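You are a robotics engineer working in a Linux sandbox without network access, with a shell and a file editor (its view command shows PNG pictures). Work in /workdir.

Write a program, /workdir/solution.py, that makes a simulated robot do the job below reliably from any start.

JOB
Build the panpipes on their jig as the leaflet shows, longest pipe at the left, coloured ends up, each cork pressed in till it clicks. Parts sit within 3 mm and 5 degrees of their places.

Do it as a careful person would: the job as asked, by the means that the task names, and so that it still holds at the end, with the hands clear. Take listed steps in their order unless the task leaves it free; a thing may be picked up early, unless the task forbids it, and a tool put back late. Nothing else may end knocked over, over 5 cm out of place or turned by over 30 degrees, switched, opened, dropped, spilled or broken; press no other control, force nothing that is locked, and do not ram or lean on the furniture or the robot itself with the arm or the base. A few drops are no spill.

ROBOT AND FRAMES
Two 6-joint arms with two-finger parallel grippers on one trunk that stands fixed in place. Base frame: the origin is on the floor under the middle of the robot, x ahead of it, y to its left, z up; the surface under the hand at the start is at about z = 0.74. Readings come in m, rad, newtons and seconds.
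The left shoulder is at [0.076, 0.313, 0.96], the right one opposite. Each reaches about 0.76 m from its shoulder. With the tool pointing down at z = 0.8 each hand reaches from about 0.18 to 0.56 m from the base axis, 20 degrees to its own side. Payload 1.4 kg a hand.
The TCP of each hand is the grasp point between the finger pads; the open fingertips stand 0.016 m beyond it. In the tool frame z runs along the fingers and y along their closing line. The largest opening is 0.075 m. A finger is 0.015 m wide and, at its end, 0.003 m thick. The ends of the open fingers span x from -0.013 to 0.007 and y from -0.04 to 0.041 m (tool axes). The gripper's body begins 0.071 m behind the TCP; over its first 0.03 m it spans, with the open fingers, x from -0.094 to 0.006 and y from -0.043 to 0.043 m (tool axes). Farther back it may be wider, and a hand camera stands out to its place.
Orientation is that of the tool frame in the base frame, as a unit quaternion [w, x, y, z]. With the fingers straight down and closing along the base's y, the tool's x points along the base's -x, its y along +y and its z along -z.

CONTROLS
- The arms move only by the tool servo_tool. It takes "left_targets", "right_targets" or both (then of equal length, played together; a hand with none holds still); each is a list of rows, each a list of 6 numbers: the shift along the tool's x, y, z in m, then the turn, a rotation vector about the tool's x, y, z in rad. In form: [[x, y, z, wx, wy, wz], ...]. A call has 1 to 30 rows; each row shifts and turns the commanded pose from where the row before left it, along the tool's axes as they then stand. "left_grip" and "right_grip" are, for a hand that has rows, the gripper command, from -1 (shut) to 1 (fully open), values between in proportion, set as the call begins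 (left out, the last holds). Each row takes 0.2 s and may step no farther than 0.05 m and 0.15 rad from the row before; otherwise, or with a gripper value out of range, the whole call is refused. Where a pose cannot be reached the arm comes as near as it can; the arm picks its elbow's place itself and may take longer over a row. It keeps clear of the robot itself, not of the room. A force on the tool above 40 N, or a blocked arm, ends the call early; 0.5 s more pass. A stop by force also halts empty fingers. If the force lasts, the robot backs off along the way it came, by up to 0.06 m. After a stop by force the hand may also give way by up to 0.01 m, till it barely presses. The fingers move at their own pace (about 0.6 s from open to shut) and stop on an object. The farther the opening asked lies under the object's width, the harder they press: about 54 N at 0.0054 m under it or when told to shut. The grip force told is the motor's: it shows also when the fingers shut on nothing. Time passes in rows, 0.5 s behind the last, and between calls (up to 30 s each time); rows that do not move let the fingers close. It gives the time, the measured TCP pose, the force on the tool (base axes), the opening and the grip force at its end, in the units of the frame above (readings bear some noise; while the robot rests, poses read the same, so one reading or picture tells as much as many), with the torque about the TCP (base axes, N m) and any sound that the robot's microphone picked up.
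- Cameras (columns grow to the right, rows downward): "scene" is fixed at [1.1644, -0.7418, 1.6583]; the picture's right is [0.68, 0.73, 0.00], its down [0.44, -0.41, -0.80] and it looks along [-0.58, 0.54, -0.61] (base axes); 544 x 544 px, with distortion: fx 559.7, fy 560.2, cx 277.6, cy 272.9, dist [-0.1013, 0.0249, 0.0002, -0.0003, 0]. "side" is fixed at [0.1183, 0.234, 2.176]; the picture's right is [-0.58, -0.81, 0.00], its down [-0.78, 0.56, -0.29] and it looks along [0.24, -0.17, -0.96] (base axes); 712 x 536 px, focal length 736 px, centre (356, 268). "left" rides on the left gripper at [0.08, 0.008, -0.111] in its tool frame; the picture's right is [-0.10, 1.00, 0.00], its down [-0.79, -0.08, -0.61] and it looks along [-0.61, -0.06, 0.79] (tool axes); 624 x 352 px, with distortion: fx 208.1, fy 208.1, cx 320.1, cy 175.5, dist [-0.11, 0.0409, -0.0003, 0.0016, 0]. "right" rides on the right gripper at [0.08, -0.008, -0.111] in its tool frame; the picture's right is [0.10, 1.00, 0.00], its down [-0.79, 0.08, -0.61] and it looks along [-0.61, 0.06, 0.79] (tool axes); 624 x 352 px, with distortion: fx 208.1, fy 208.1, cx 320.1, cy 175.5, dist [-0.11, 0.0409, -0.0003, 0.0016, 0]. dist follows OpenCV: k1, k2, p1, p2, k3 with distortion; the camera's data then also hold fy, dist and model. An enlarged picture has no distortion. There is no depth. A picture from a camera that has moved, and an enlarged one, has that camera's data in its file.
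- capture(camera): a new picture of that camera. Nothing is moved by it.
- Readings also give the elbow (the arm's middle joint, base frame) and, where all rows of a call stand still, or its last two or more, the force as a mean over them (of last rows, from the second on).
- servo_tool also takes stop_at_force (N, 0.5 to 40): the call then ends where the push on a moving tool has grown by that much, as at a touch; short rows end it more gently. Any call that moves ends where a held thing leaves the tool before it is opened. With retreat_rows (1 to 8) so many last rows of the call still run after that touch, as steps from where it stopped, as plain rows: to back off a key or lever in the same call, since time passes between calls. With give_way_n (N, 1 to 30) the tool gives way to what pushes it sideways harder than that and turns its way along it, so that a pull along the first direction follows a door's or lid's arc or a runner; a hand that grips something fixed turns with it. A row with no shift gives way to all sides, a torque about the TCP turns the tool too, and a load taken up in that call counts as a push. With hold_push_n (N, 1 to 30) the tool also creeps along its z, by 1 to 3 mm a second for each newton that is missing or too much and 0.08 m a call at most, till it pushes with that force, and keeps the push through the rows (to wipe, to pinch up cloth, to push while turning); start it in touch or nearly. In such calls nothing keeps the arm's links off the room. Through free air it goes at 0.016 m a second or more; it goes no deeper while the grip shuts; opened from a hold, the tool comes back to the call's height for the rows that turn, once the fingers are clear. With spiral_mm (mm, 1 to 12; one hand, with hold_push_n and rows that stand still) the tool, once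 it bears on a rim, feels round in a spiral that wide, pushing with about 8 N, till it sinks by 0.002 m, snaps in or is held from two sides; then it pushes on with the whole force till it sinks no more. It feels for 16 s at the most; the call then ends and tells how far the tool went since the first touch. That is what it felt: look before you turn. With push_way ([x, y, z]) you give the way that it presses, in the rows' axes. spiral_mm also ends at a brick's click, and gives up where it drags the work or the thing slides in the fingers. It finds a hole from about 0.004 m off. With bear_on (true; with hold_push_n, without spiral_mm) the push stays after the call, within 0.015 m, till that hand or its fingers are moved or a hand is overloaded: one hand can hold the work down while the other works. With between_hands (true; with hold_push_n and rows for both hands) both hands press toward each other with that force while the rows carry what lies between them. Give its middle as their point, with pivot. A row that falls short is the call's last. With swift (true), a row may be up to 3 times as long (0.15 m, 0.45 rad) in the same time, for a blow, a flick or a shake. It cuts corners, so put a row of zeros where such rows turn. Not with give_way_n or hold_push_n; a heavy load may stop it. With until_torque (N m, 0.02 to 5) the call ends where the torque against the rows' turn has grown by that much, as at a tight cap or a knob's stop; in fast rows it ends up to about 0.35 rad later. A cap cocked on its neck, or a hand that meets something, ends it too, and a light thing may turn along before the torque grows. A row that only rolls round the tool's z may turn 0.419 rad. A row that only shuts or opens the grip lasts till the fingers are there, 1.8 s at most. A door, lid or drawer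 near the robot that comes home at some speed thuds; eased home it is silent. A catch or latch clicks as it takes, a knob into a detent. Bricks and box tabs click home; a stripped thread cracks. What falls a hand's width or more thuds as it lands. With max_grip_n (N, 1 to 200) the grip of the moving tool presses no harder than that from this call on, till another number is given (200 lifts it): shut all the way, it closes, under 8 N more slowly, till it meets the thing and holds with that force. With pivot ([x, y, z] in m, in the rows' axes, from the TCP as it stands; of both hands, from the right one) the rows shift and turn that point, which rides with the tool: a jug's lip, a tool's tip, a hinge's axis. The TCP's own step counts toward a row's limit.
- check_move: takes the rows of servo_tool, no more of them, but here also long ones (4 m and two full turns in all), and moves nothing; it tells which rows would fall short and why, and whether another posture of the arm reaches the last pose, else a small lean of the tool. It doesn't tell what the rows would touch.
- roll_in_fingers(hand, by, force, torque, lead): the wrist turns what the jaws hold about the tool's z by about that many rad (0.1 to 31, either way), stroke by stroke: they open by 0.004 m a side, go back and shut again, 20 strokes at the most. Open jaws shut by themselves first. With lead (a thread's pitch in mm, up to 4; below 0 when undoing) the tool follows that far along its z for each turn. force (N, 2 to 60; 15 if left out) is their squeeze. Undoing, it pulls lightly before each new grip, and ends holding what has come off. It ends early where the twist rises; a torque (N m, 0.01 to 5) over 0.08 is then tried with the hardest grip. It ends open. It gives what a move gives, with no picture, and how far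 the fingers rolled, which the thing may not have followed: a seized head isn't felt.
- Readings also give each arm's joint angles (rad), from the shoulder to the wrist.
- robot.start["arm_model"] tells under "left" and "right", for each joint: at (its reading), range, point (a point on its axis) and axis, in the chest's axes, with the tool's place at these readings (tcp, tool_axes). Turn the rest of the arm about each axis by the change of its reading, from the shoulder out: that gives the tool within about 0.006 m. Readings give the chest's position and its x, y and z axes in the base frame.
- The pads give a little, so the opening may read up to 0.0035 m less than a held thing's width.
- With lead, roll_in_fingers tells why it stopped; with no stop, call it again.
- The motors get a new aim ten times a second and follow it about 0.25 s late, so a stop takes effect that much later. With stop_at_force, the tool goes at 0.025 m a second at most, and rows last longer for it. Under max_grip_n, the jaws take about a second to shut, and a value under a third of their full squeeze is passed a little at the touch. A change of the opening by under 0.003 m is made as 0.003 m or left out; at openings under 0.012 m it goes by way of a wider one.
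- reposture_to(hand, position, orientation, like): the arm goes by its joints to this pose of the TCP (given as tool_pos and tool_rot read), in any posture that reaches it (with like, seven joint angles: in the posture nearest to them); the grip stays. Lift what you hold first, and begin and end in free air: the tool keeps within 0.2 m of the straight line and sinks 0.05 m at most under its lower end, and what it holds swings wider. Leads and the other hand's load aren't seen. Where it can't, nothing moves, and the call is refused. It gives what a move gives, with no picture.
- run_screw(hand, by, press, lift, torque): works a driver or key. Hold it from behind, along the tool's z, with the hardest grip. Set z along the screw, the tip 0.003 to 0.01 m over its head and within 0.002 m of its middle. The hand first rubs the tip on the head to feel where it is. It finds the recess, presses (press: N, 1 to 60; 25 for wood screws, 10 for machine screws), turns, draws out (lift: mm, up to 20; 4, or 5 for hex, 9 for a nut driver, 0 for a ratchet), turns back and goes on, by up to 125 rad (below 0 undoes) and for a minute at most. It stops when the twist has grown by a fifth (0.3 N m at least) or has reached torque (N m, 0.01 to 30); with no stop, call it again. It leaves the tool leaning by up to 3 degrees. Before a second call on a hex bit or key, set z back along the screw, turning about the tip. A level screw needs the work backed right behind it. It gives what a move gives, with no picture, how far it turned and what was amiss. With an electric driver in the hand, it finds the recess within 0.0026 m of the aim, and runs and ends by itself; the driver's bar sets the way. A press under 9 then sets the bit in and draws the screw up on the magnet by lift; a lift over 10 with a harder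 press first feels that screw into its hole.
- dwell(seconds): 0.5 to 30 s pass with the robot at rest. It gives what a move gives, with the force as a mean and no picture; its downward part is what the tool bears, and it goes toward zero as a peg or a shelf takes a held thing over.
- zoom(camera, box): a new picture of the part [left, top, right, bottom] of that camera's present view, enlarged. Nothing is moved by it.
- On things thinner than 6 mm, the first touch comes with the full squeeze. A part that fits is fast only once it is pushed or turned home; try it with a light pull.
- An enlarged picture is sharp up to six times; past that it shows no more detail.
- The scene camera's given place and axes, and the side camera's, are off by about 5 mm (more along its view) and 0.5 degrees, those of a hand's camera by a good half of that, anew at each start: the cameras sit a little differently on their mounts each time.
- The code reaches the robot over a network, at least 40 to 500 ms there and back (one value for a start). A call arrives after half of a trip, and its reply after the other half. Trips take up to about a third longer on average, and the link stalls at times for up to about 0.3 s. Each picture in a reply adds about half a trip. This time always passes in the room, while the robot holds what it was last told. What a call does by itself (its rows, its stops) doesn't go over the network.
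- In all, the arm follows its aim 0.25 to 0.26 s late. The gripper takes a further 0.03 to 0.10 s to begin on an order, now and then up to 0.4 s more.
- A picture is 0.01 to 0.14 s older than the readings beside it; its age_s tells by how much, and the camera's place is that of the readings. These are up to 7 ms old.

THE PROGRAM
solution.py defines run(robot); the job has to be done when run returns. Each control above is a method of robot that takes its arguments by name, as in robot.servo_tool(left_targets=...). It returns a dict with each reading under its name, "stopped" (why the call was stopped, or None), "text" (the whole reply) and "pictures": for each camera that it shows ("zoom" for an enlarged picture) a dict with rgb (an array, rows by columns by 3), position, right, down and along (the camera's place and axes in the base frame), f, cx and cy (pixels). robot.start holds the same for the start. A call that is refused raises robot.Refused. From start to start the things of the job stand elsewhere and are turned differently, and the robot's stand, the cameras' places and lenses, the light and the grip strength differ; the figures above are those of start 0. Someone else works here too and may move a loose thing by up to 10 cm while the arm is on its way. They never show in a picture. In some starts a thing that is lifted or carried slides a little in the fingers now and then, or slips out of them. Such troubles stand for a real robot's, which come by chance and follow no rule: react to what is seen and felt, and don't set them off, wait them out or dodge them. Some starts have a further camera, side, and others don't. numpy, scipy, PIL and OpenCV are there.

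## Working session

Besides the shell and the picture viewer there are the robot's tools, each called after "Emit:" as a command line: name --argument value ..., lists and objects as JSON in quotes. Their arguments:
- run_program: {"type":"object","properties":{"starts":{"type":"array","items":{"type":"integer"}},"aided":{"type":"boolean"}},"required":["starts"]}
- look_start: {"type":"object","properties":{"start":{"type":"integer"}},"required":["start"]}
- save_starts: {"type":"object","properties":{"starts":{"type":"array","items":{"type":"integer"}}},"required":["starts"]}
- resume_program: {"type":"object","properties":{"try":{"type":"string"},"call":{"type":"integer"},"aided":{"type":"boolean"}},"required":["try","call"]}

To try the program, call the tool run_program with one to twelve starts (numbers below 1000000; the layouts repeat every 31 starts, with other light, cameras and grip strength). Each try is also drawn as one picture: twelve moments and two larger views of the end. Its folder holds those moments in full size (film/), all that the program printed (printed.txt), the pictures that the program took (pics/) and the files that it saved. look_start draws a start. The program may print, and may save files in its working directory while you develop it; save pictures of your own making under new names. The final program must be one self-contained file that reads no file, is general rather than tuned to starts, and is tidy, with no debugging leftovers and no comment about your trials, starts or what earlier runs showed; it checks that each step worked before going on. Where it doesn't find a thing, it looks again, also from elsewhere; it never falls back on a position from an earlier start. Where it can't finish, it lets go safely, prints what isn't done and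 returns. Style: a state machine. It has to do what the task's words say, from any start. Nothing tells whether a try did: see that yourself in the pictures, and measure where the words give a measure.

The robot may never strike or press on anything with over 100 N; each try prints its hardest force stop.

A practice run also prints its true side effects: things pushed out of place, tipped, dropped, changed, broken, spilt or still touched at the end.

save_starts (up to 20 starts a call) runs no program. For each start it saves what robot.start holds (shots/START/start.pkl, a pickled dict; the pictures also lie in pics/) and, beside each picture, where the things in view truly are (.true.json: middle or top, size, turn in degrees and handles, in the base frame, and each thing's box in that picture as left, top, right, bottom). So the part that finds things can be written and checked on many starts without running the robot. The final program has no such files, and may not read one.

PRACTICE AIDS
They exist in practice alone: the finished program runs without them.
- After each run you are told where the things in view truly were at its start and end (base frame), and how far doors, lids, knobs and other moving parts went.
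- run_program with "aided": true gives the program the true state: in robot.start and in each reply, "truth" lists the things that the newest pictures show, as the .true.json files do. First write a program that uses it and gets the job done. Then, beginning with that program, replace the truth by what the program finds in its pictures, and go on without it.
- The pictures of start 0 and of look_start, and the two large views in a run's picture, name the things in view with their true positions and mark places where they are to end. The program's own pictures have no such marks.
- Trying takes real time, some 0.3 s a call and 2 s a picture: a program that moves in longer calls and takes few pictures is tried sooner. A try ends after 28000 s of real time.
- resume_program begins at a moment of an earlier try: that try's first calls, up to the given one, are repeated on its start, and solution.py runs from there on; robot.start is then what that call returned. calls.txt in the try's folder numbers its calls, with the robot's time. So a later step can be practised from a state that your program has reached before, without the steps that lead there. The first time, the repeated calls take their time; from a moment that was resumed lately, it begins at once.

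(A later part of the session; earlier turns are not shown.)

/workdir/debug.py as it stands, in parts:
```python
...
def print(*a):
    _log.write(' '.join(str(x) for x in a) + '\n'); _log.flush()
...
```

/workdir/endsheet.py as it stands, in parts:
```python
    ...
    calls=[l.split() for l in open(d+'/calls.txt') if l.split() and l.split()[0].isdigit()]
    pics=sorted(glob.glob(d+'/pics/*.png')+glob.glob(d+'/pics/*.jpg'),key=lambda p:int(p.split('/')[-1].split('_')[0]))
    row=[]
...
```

View /workdir/v/end_046.png

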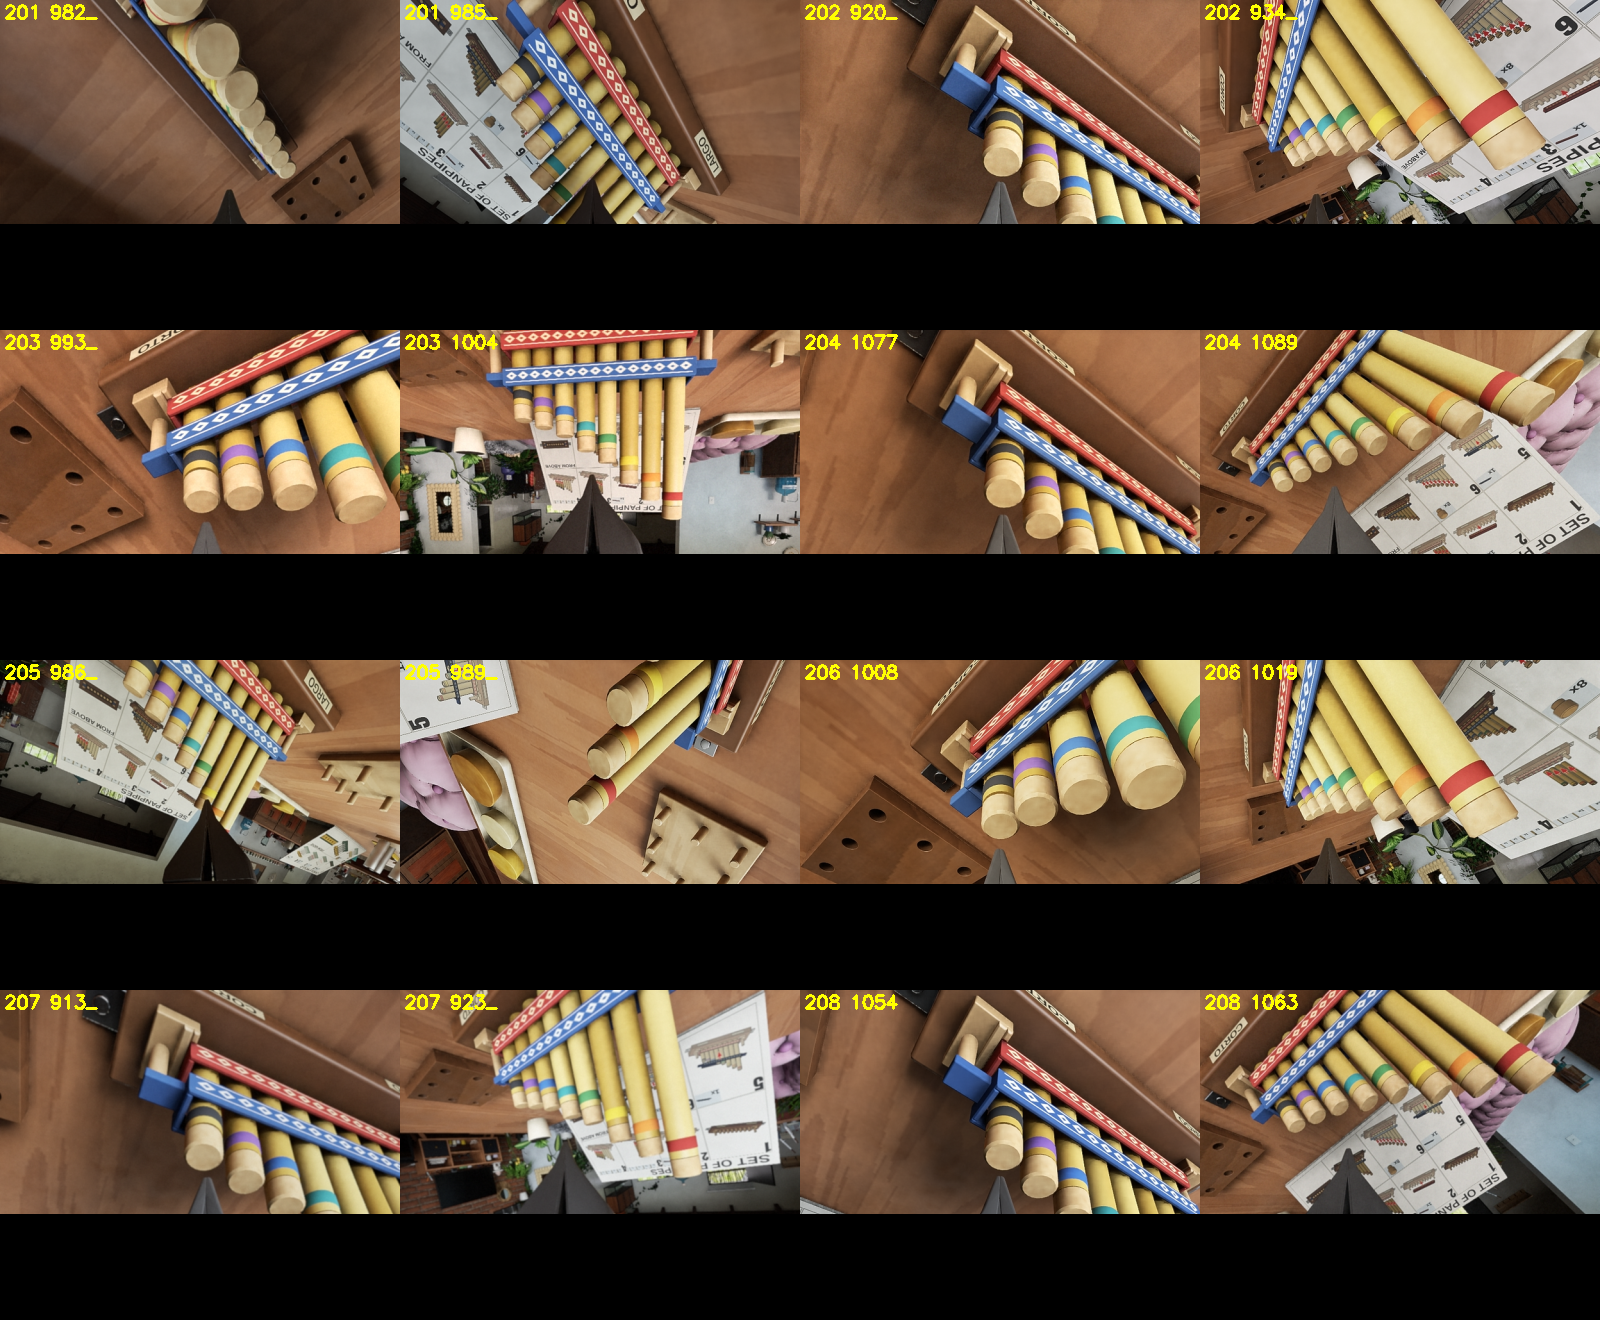

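View /workdir/v/end_047.png

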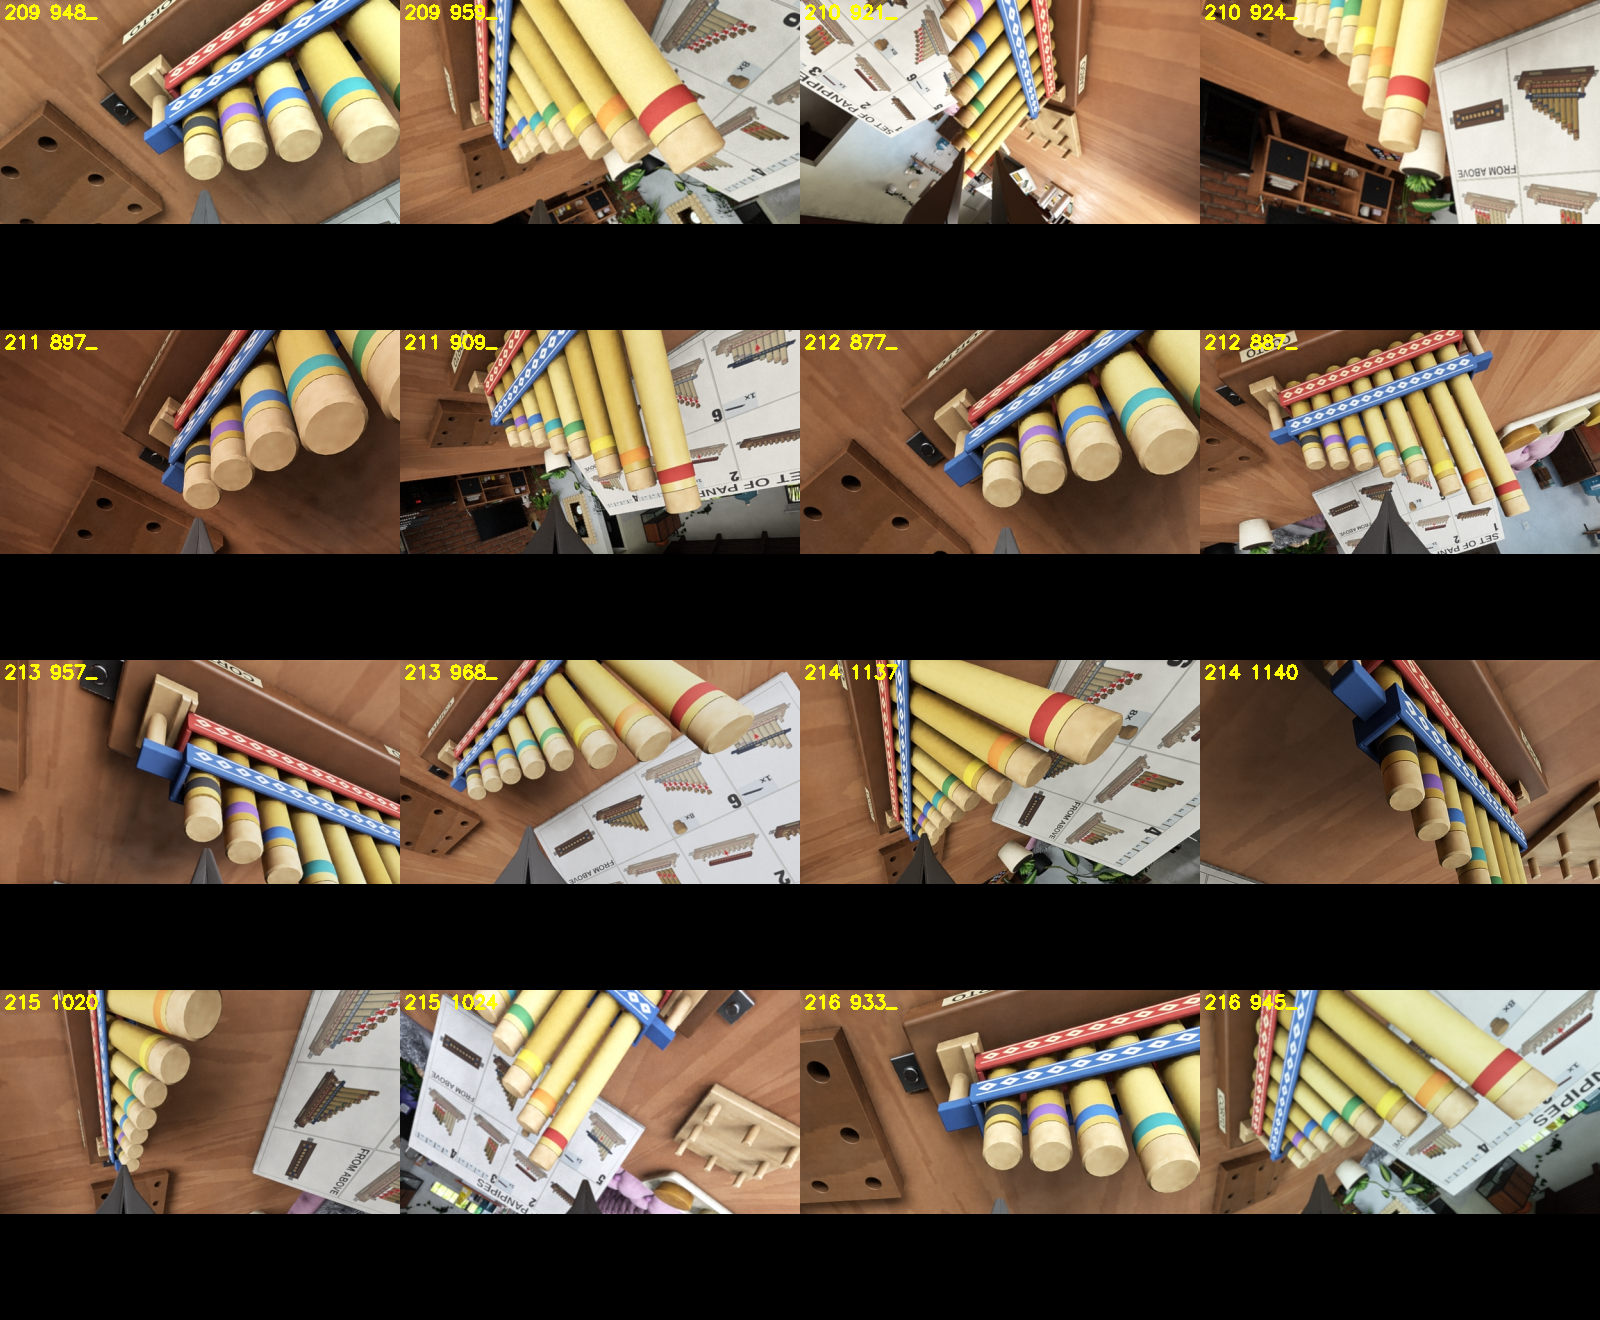

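```bash
cd /workdir && cat debug.py | head -70; head -5 runs/047_start214/calls.txt; cat runs/047_start214/pics/$(ls runs/047_start214/pics | grep json | sed -n 50p)
```

```text
# ================= development hooks (not part of the final program)
import time as _time, pickle as _pickle, os as _os, builtins as _b, traceback as _tb
np.set_printoptions(precision=2, suppress=True, linewidth=200)
DBG = dict(n=0, view=None, items=[], notes=[], calls=0, t0=_time.time(), log=[], events=[])
_log = open('log.txt', 'w')
def print(*a):
    _log.write(' '.join(str(x) for x in a) + '\n'); _log.flush()
def _mem():
    import resource
def mm(v): return np.round(np.asarray(v) * 1000, 1)
def fmt(step): return '[' + ' '.join(f'{v:.1f}' for v in np.r_[step[:3] / MM, step[3:] / DEG]) + ']'
def desc(T): return f"h{yaw_of(np.cross(T[:3,1],EZ))/DEG:.0f}/t{np.arccos(np.clip(-T[2,2],-1,1))/DEG:.0f}"
def _flush():
    view = DBG['view']
    if view is None: return
    im = view.rgb[:, :, ::-1].copy()
    for pixels, good in DBG['items']:
        q = np.round(pixels).astype(int); im[q[:, 1], q[:, 0]] = (0, 255, 0) if good else (0, 0, 255)
    for k, t in enumerate([f"#{view.number}"] + DBG['notes']):
        cv2.putText(im, t, (3, 12 + 12 * k), 0, 0.38, (0, 0, 0), 3); cv2.putText(im, t, (3, 12 + 12 * k), 0, 0.38, (255, 255, 255), 1)
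    cv2.imwrite(f"o{view.number:04d}.jpg", im, [1, 85])
_SEEN = {}
def _note(view, name, shape, fit, good, others, before=None):
    items, notes = _SEEN.setdefault(view.number, ([], []))
    for old in [n for n in _SEEN if n < view.number - 6]: del _SEEN[old]
    DBG.update(view=view, items=items, notes=notes)
    if fit is None or fit.seen == 0: return
    DBG['items'].append((Outline(view, shape, fit.pose, others, limit=3000).pixels, good))
    step = fmt(to_step(inv(before) @ fit.pose)) if before is not None else ''
    step += ' sd' + fmt(np.sqrt(np.diag(fit.cov)))
    DBG['notes'].append(f"{name} {fit.share:.2f}/{fit.seen:.0f}")
    if (name != 'fingers' or not good) and not (name == 'cork' and fit.share < 0.3 and DBG['job'].state in ('count_corks', 'search')): print(f"   #{view.number} {name} {fit.share:.2f}/{fit.seen:.0f} {'' if good else 'BAD '}{step}")
    _flush()
def _hook():
    picture, fit_frame, find, servo, follow, advance, line, watch = Arm.picture, World.fit_frame, World.find, Arm.servo, World.follow, Job.advance, Arm.line, Job.watch
    def picture2(self, *a, **k):
        view = picture(self, *a, **k); DBG['calls'] += 1; view.number = DBG['calls']; return view
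    def fit_frame2(self, view, frame, shape, others, *a, **k):
        frozen = copy.copy(view.update()); before = frame.pose
        fit = fit_frame(self, view, frame, shape, others, *a, **k)
        _note(frozen, getattr(frame, 'name', 'fingers'), shape, fit, bool(fit), others, before); return fit
    def follow2(self, views, thing, *a, **k):
        before = thing.local; good = follow(self, views, thing, *a, **k); step = to_step(inv(before) @ thing.local)
        if not good or norm(step[:3]) > 0.001 or norm(step[3:]) > 1.5 * DEG: print('   follow', thing.name, good, fmt(step))
        return good
    catch_up = World.catch_up
    def catch_up2(self, views, thing, mover, trials):
        before = mover.pose; moved = catch_up(self, views, thing, mover, trials)
        if moved and mover is not thing: print('   ARM JUMP', fmt(to_step(inv(before) @ mover.pose)))
        return moved
    World.catch_up = catch_up2
    def find2(self, view, thing, *a, **k):
        frozen = copy.copy(view.update()); shape, others = self.looks_of(thing); t = _time.time()
        good = find(self, view, thing, *a, **k)
        fit = refine(shape, thing.pose, [view.update()], spread(0.1, 0.1), others, widths=(0.9,)) if good else None
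        _note(copy.copy(view), 'find ' + thing.name, shape, fit, good, others)
        if good: print('      at', mm(thing.middle), f'yaw {yaw_of(thing.pose[:3, 2 if thing in self.corks + self.pipes else 0]) / DEG:.0f} {_time.time() - t:.1f}s')
        return good
    def servo2(self, aims, *a, **k):
        before = self.reply
        try: servo(self, aims, *a, **k)
        finally:
            if self.reply is not before:
                DBG['calls'] += 1
                DBG['log'].append(dict(n=DBG['calls'], hand=self.hand, aim=self.aim, read=self.read, rows=len(aims), how=k, force=self.force, torque=np.array(self.reply[self.hand + '_ft_torque']), joints=self.reply[self.hand + '_joint angles'], gap=self.gap, clock=self.reply['clock'], true=self.pose, stopped=self.reply['stopped'], lead=self.lead.copy(), state=DBG['job'].state))
                odd = [l for l in self.reply['text'].splitlines() if not l.startswith(('clock', 'left_', 'right_', 'chest', 'stops so far', 'left joints allow', 'right joints allow'))]
                if odd: print('   call', DBG['calls'], 'TEXT', odd)
1 3.8 s servo_tool
2 7.5 s servo_tool
3 7.7 s zoom
4 8.1 s zoom
5 8.4 s zoom
{"position": [0.4065, 0.1476, 1.0576], "right": [0.4578, 0.8865, 0.0668], "down": [0.4194, -0.2816, 0.863], "along": [0.784, -0.3671, -0.5007], "f": 395.7, "cx": 320.0, "cy": 360.6, "age_s": 0.042}
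```

```bash
cd /workdir && cat > pattern.py <<'E'
import glob,itertools,re,sys
for d in sorted(glob.glob('runs/04[67]_start*')):
    calls=[l.split() for l in open(d+'/calls.txt') if l.split() and l.split()[0].isdigit()]
    runs=[(len(g),int(g[0][0])) for k,g in ((k,list(g)) for k,g in itertools.groupby(calls,key=lambda c:c[3] in('zoom','capture'))) if k]
    s=''.join(str(min(n,9)) for n,_ in runs)
    out=[]
    for m in re.finditer(r'[13-9]+2*',s):
        t=m.group(); ones=len(t.rstrip('2')); twos=len(t)-ones
        out.append('.' if t=='1112222' else f'[{runs[m.start()][1]}:{ones}+{twos}]')
    print(d[-3:],''.join(out))
E
python3 pattern.py
```

```text
201 [3:4+6]........[339:3+6][387:6+18].....[680:8+4][729:8+4][780:6+4][832:10+0]
202 [3:7+6]........[351:8+20][484:6+4]......[725:6+4][778:9+0]
203 [3:4+6]......[275:3+6][318:8+4][378:6+18]..[570:8+4]..[693:8+4][748:6+4][800:6+4][853:9+0]
204 [3:7+6].........[400:8+18][530:4+18]......[830:8+4][882:8+4][935:9+0]
205 [3:8+6]......[293:3+12].[410:6+18].......[781:8+4][837:10+0]
206 [3:1+1][17:3+6]........[359:3+6][408:3+18].....[691:8+4][745:6+4][801:10+4][866:9+0]
207 [3:4+6]........[339:3+18].....[605:8+4][661:6+4][715:7+4][775:9+0]
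208 [3:8+6]...[186:3+21].[356:3+6]..[473:3+18].....[736:8+4][789:8+4][847:9+5][906:10+0]
209 [3:4+1][24:9+6]........[386:6+18]......[700:8+4][755:6+4][808:9+0]
210 [3:4+6]........[353:6+18]......[664:8+4][721:6+4][771:12+0]
211 [3:4+6]........[331:6+18]......[643:8+4][697:7+4][758:9+0]
212 [3:4+6]........[341:3+18].......[674:9+4][737:9+0]
213 [3:4+6]......[272:3+6].[354:8+18].....[654:8+4][709:8+5][769:6+4][820:9+0]
214 [3:4+6]...[158:3+28][336:3+10][408:3+6]..[526:6+18]....[771:9+4][825:6+4][875:7+4][932:6+4][984:10+0]
215 [3:4+6].......[331:3+6][377:3+18]...[576:8+4][632:8+4][691:8+4][747:8+4][802:7+4][866:10+0]
216 [3:1+1][18:3+6]........[358:6+20].......[741:8+4][795:9+0]
```

```bash
cd /workdir && cat > strip.py <<'E'
import sys,glob,cv2,numpy as np
tiles=[]; W,H,N=260,190,6
for arg in sys.argv[1:]:
    s,a,b,*st=arg.split(':'); d=glob.glob(f'runs/04[67]_start{s}')[0]
    zooms=[int(l.split()[0]) for l in open(d+'/calls.txt') if l.split() and l.split()[0].isdigit() and l.split()[3] in ('zoom','capture')]
    pics=sorted([p for p in glob.glob(d+'/pics/*.png') if not p.split('/')[-1].startswith('000')],key=lambda p:int(p.split('/')[-1].split('_')[0]))
    assert len(pics)==len(zooms),(len(pics),len(zooms))
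    for n,p in [(n,p) for n,p in zip(zooms,pics) if int(a)<=n<=int(b)][::int(st[0]) if st else 1]:
        im=cv2.imread(p); k=min(W/im.shape[1],H/im.shape[0]); im=cv2.resize(im,None,fx=k,fy=k,interpolation=cv2.INTER_AREA)[:H,:W]
        t=np.zeros((H,W,3),np.uint8); t[:im.shape[0],:im.shape[1]]=im
        cv2.putText(t,f'{s} #{n}',(3,14),0,0.5,(0,0,0),3); cv2.putText(t,f'{s} #{n}',(3,14),0,0.5,(0,255,255),1); tiles.append(t)
    while len(tiles)%N: tiles.append(np.zeros((H,W,3),np.uint8))
cv2.imwrite('v/strip.png',np.vstack([np.hstack(tiles[i:i+N]) for i in range(0,len(tiles),N)])); print(len(tiles))
E
python3 strip.py 204:400:560
```

```text
60
```

View /workdir/v/strip.png

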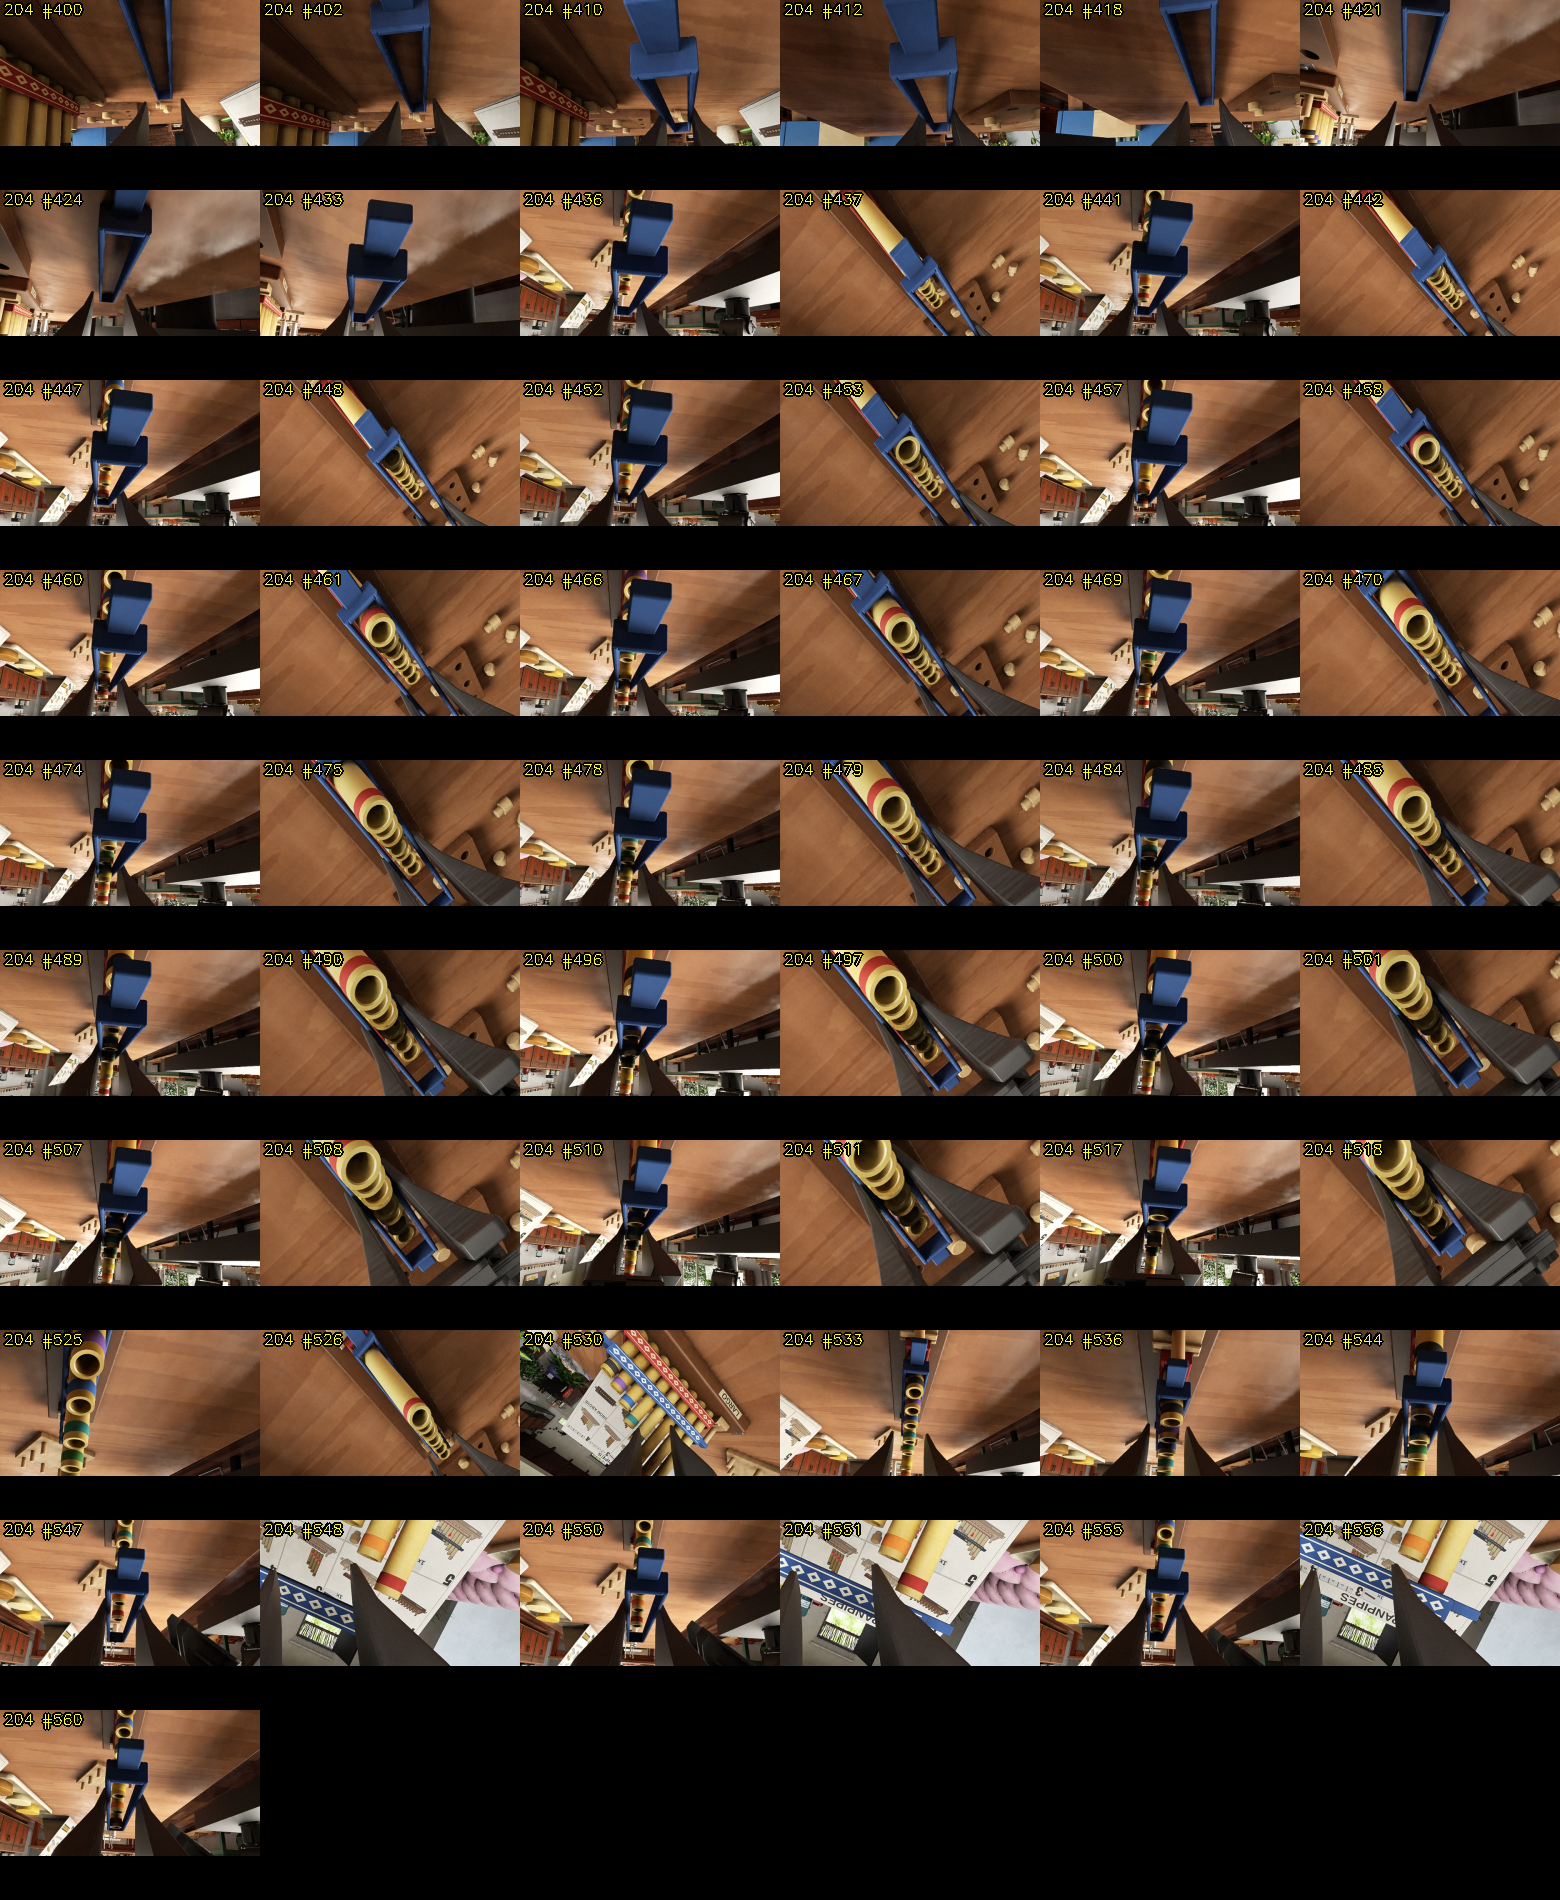

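```bash
cd /workdir && python3 strip.py 208:195:315:4 214:168:335:5 214:345:405:4 205:300:370:4 && cp v/strip.png v/strip1.png && python3 strip.py 206:801:850 208:847:895 212:674:722 214:771:812 209:3:75:2 && cp v/strip.png v/strip2.png
```

```text
42
78
```

View /workdir/v/strip1.png

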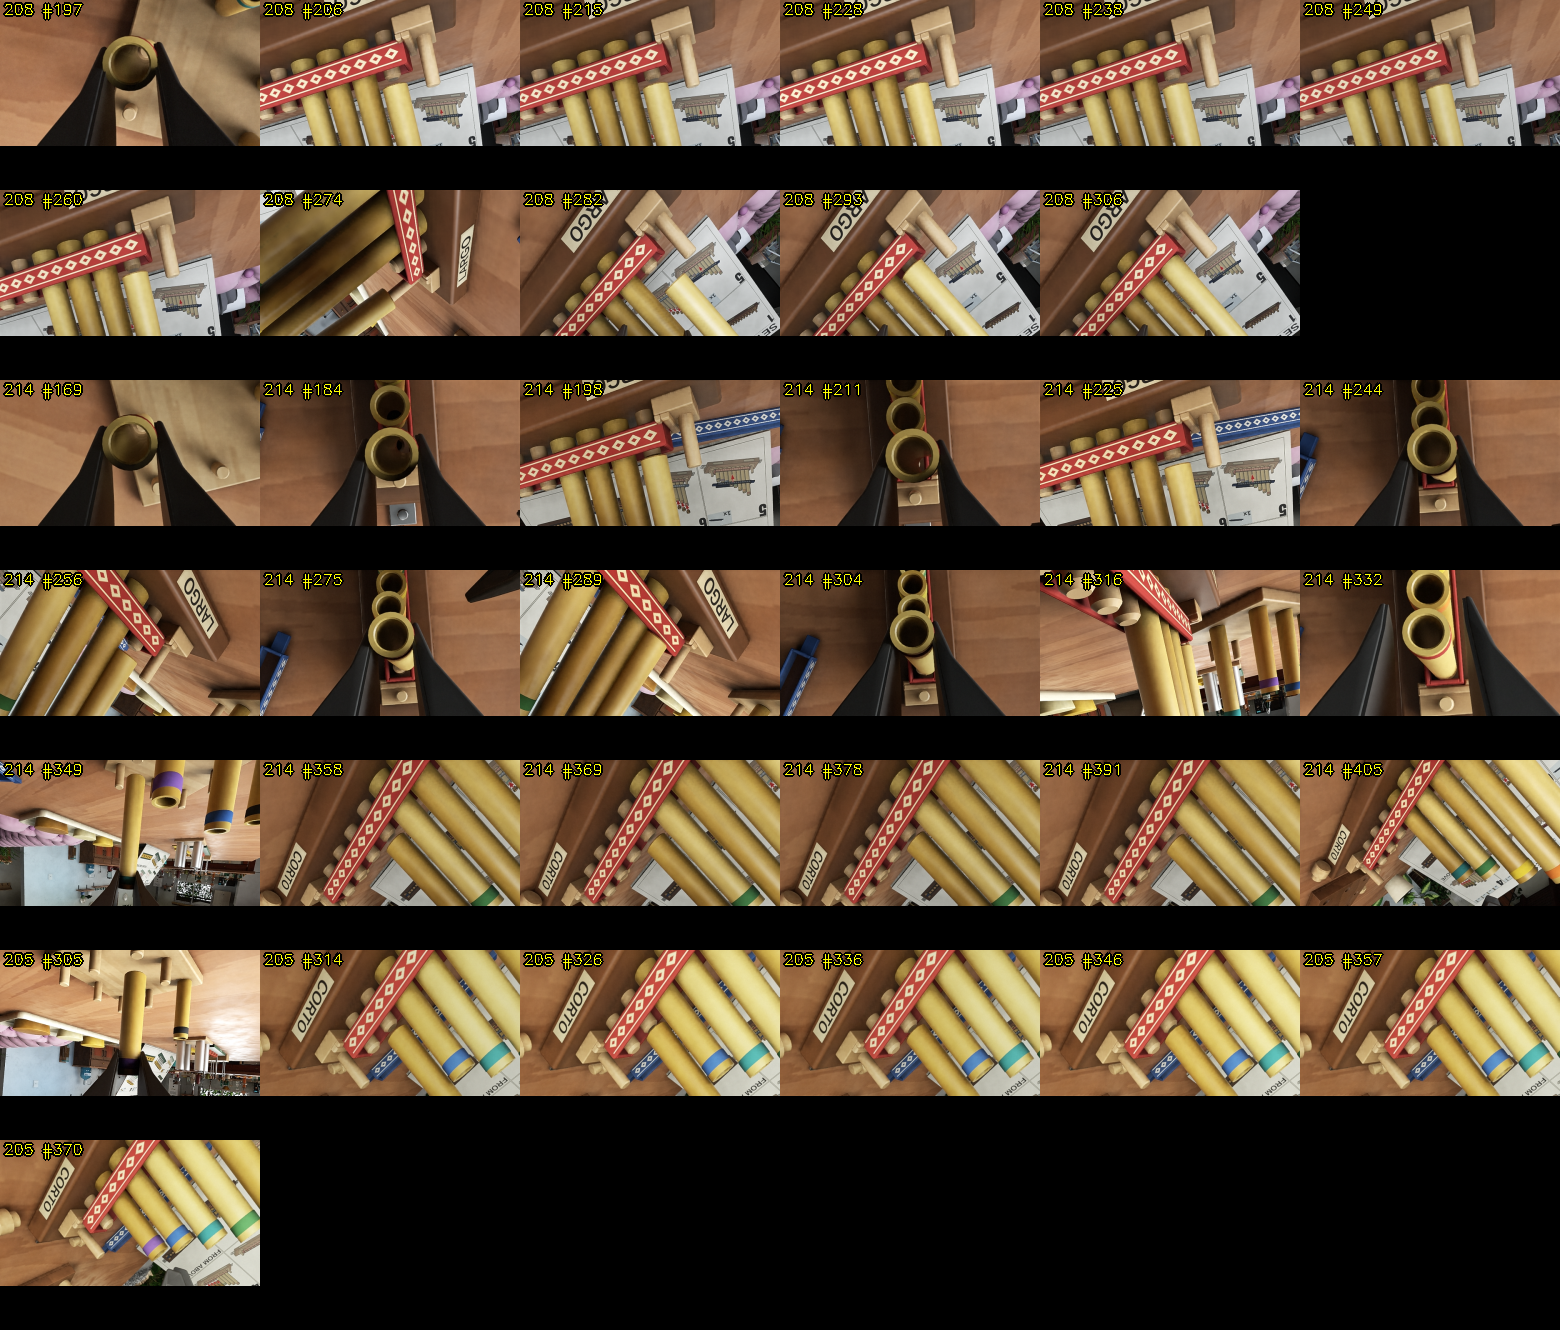

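View /workdir/v/strip2.png

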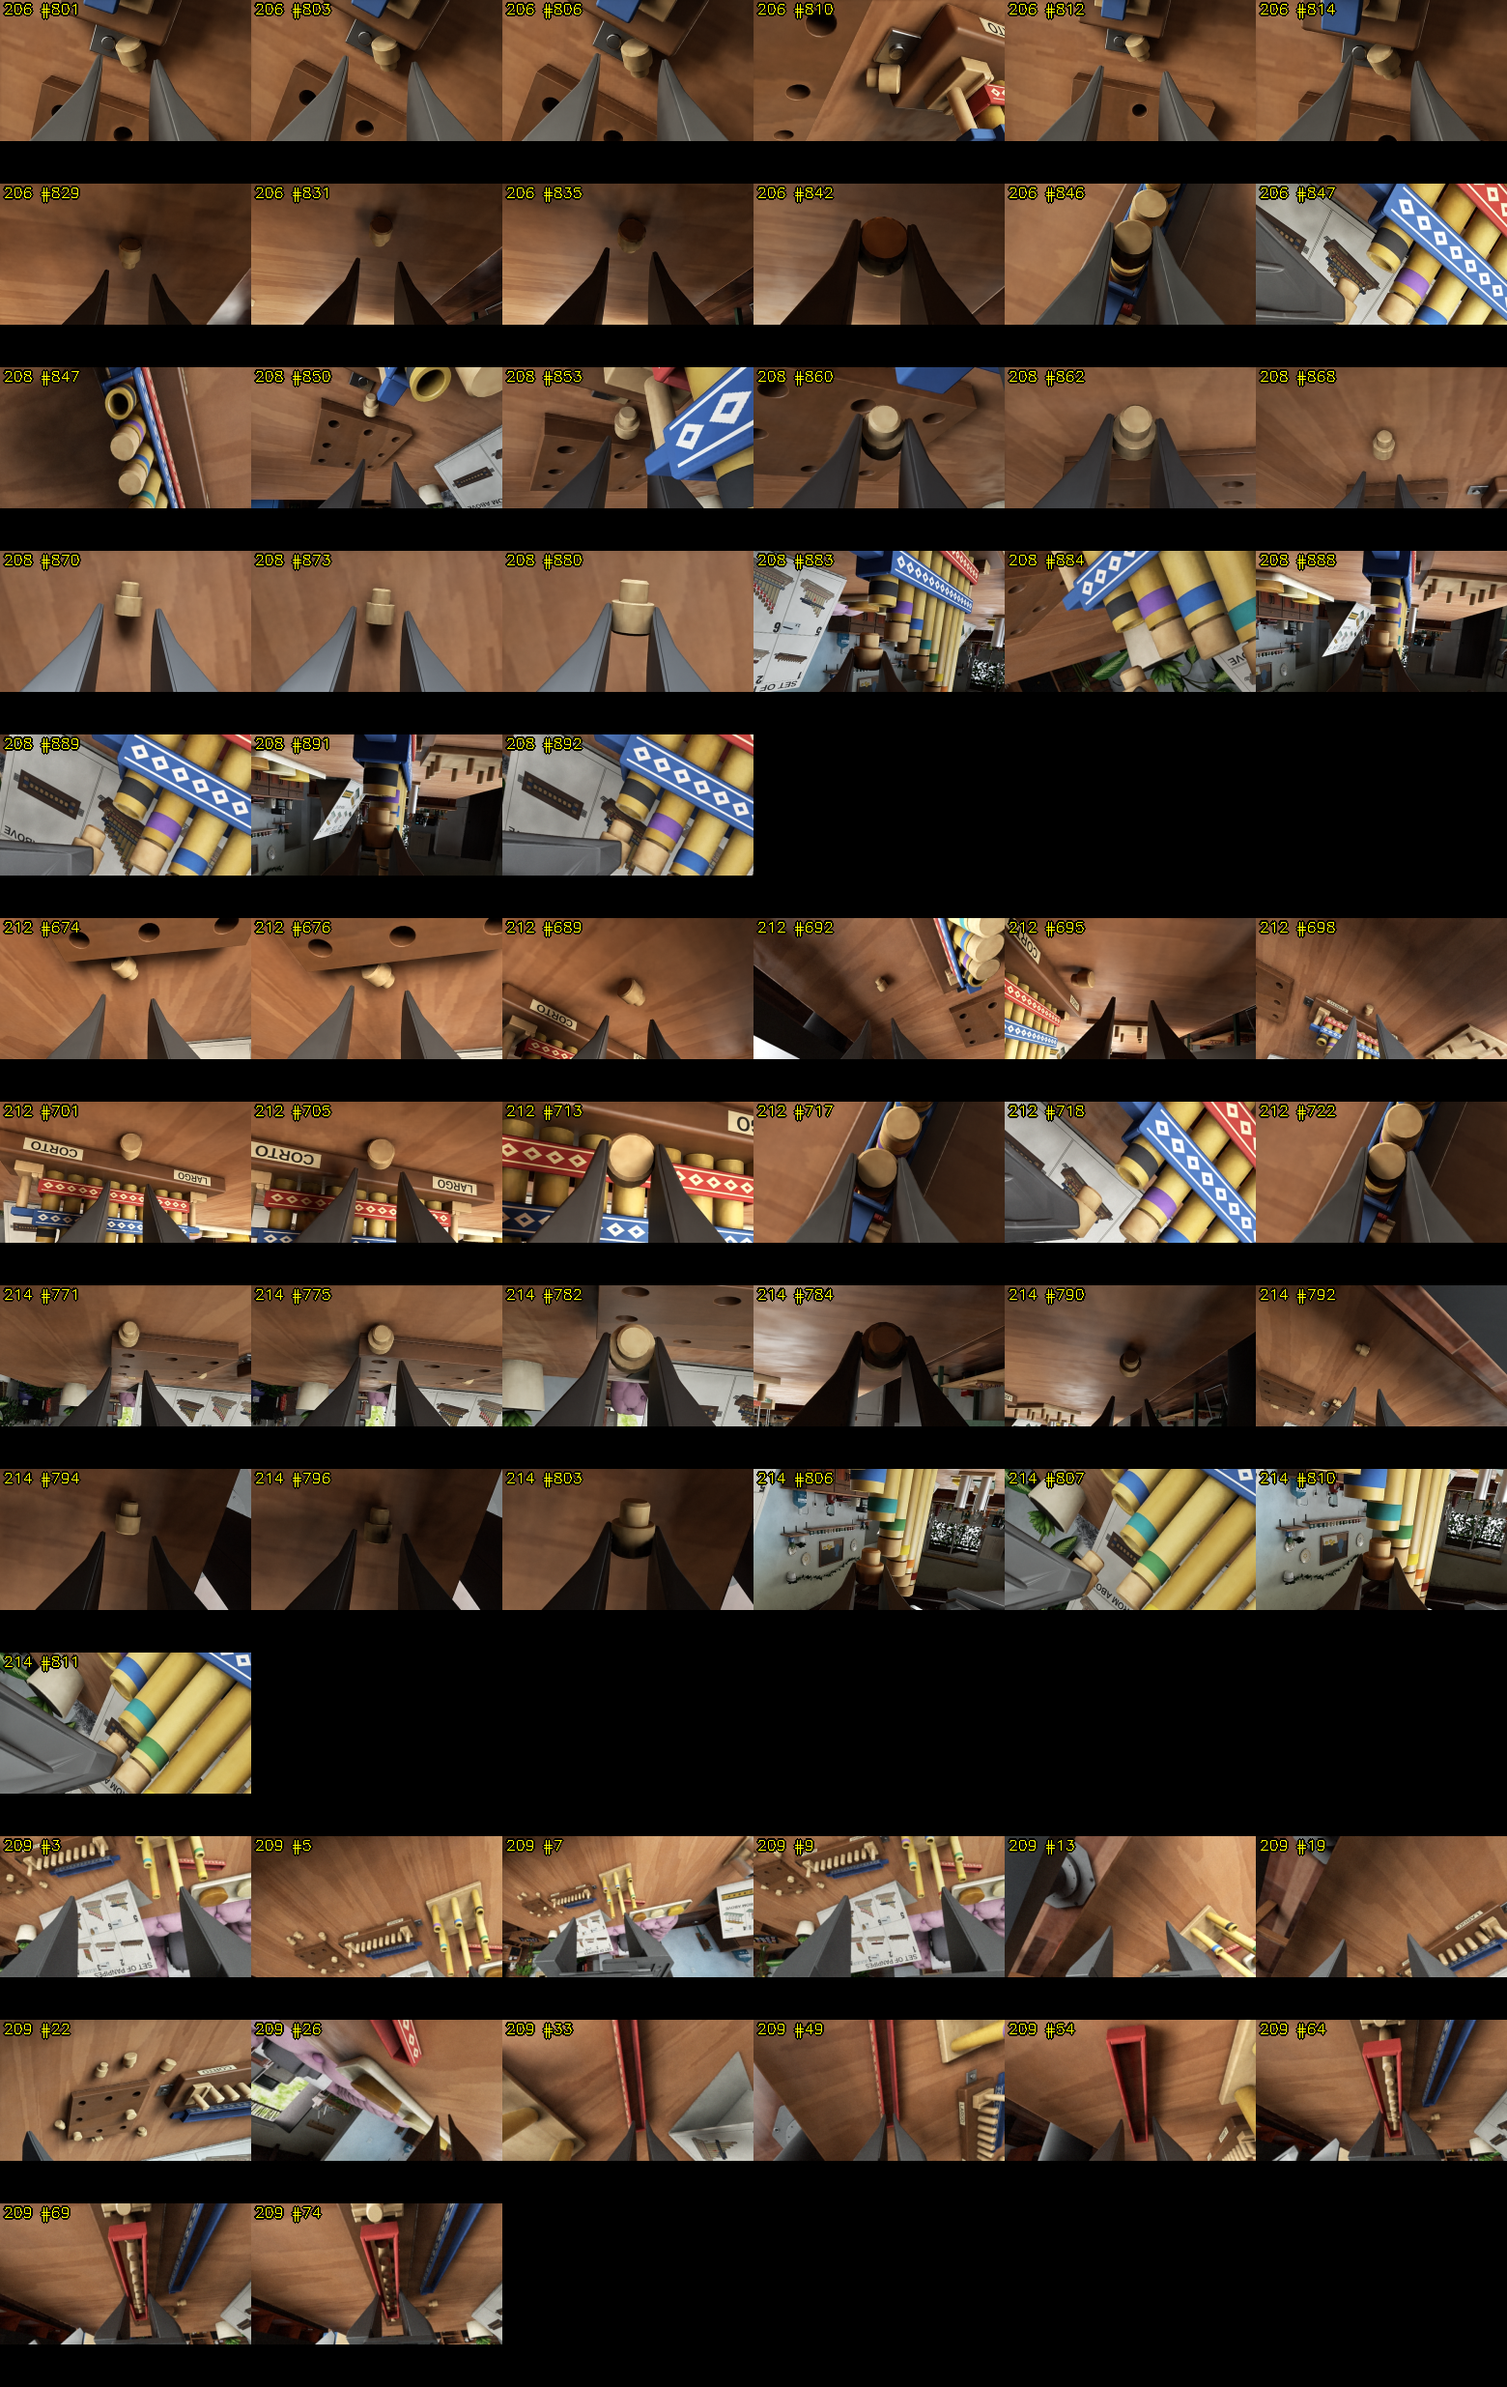

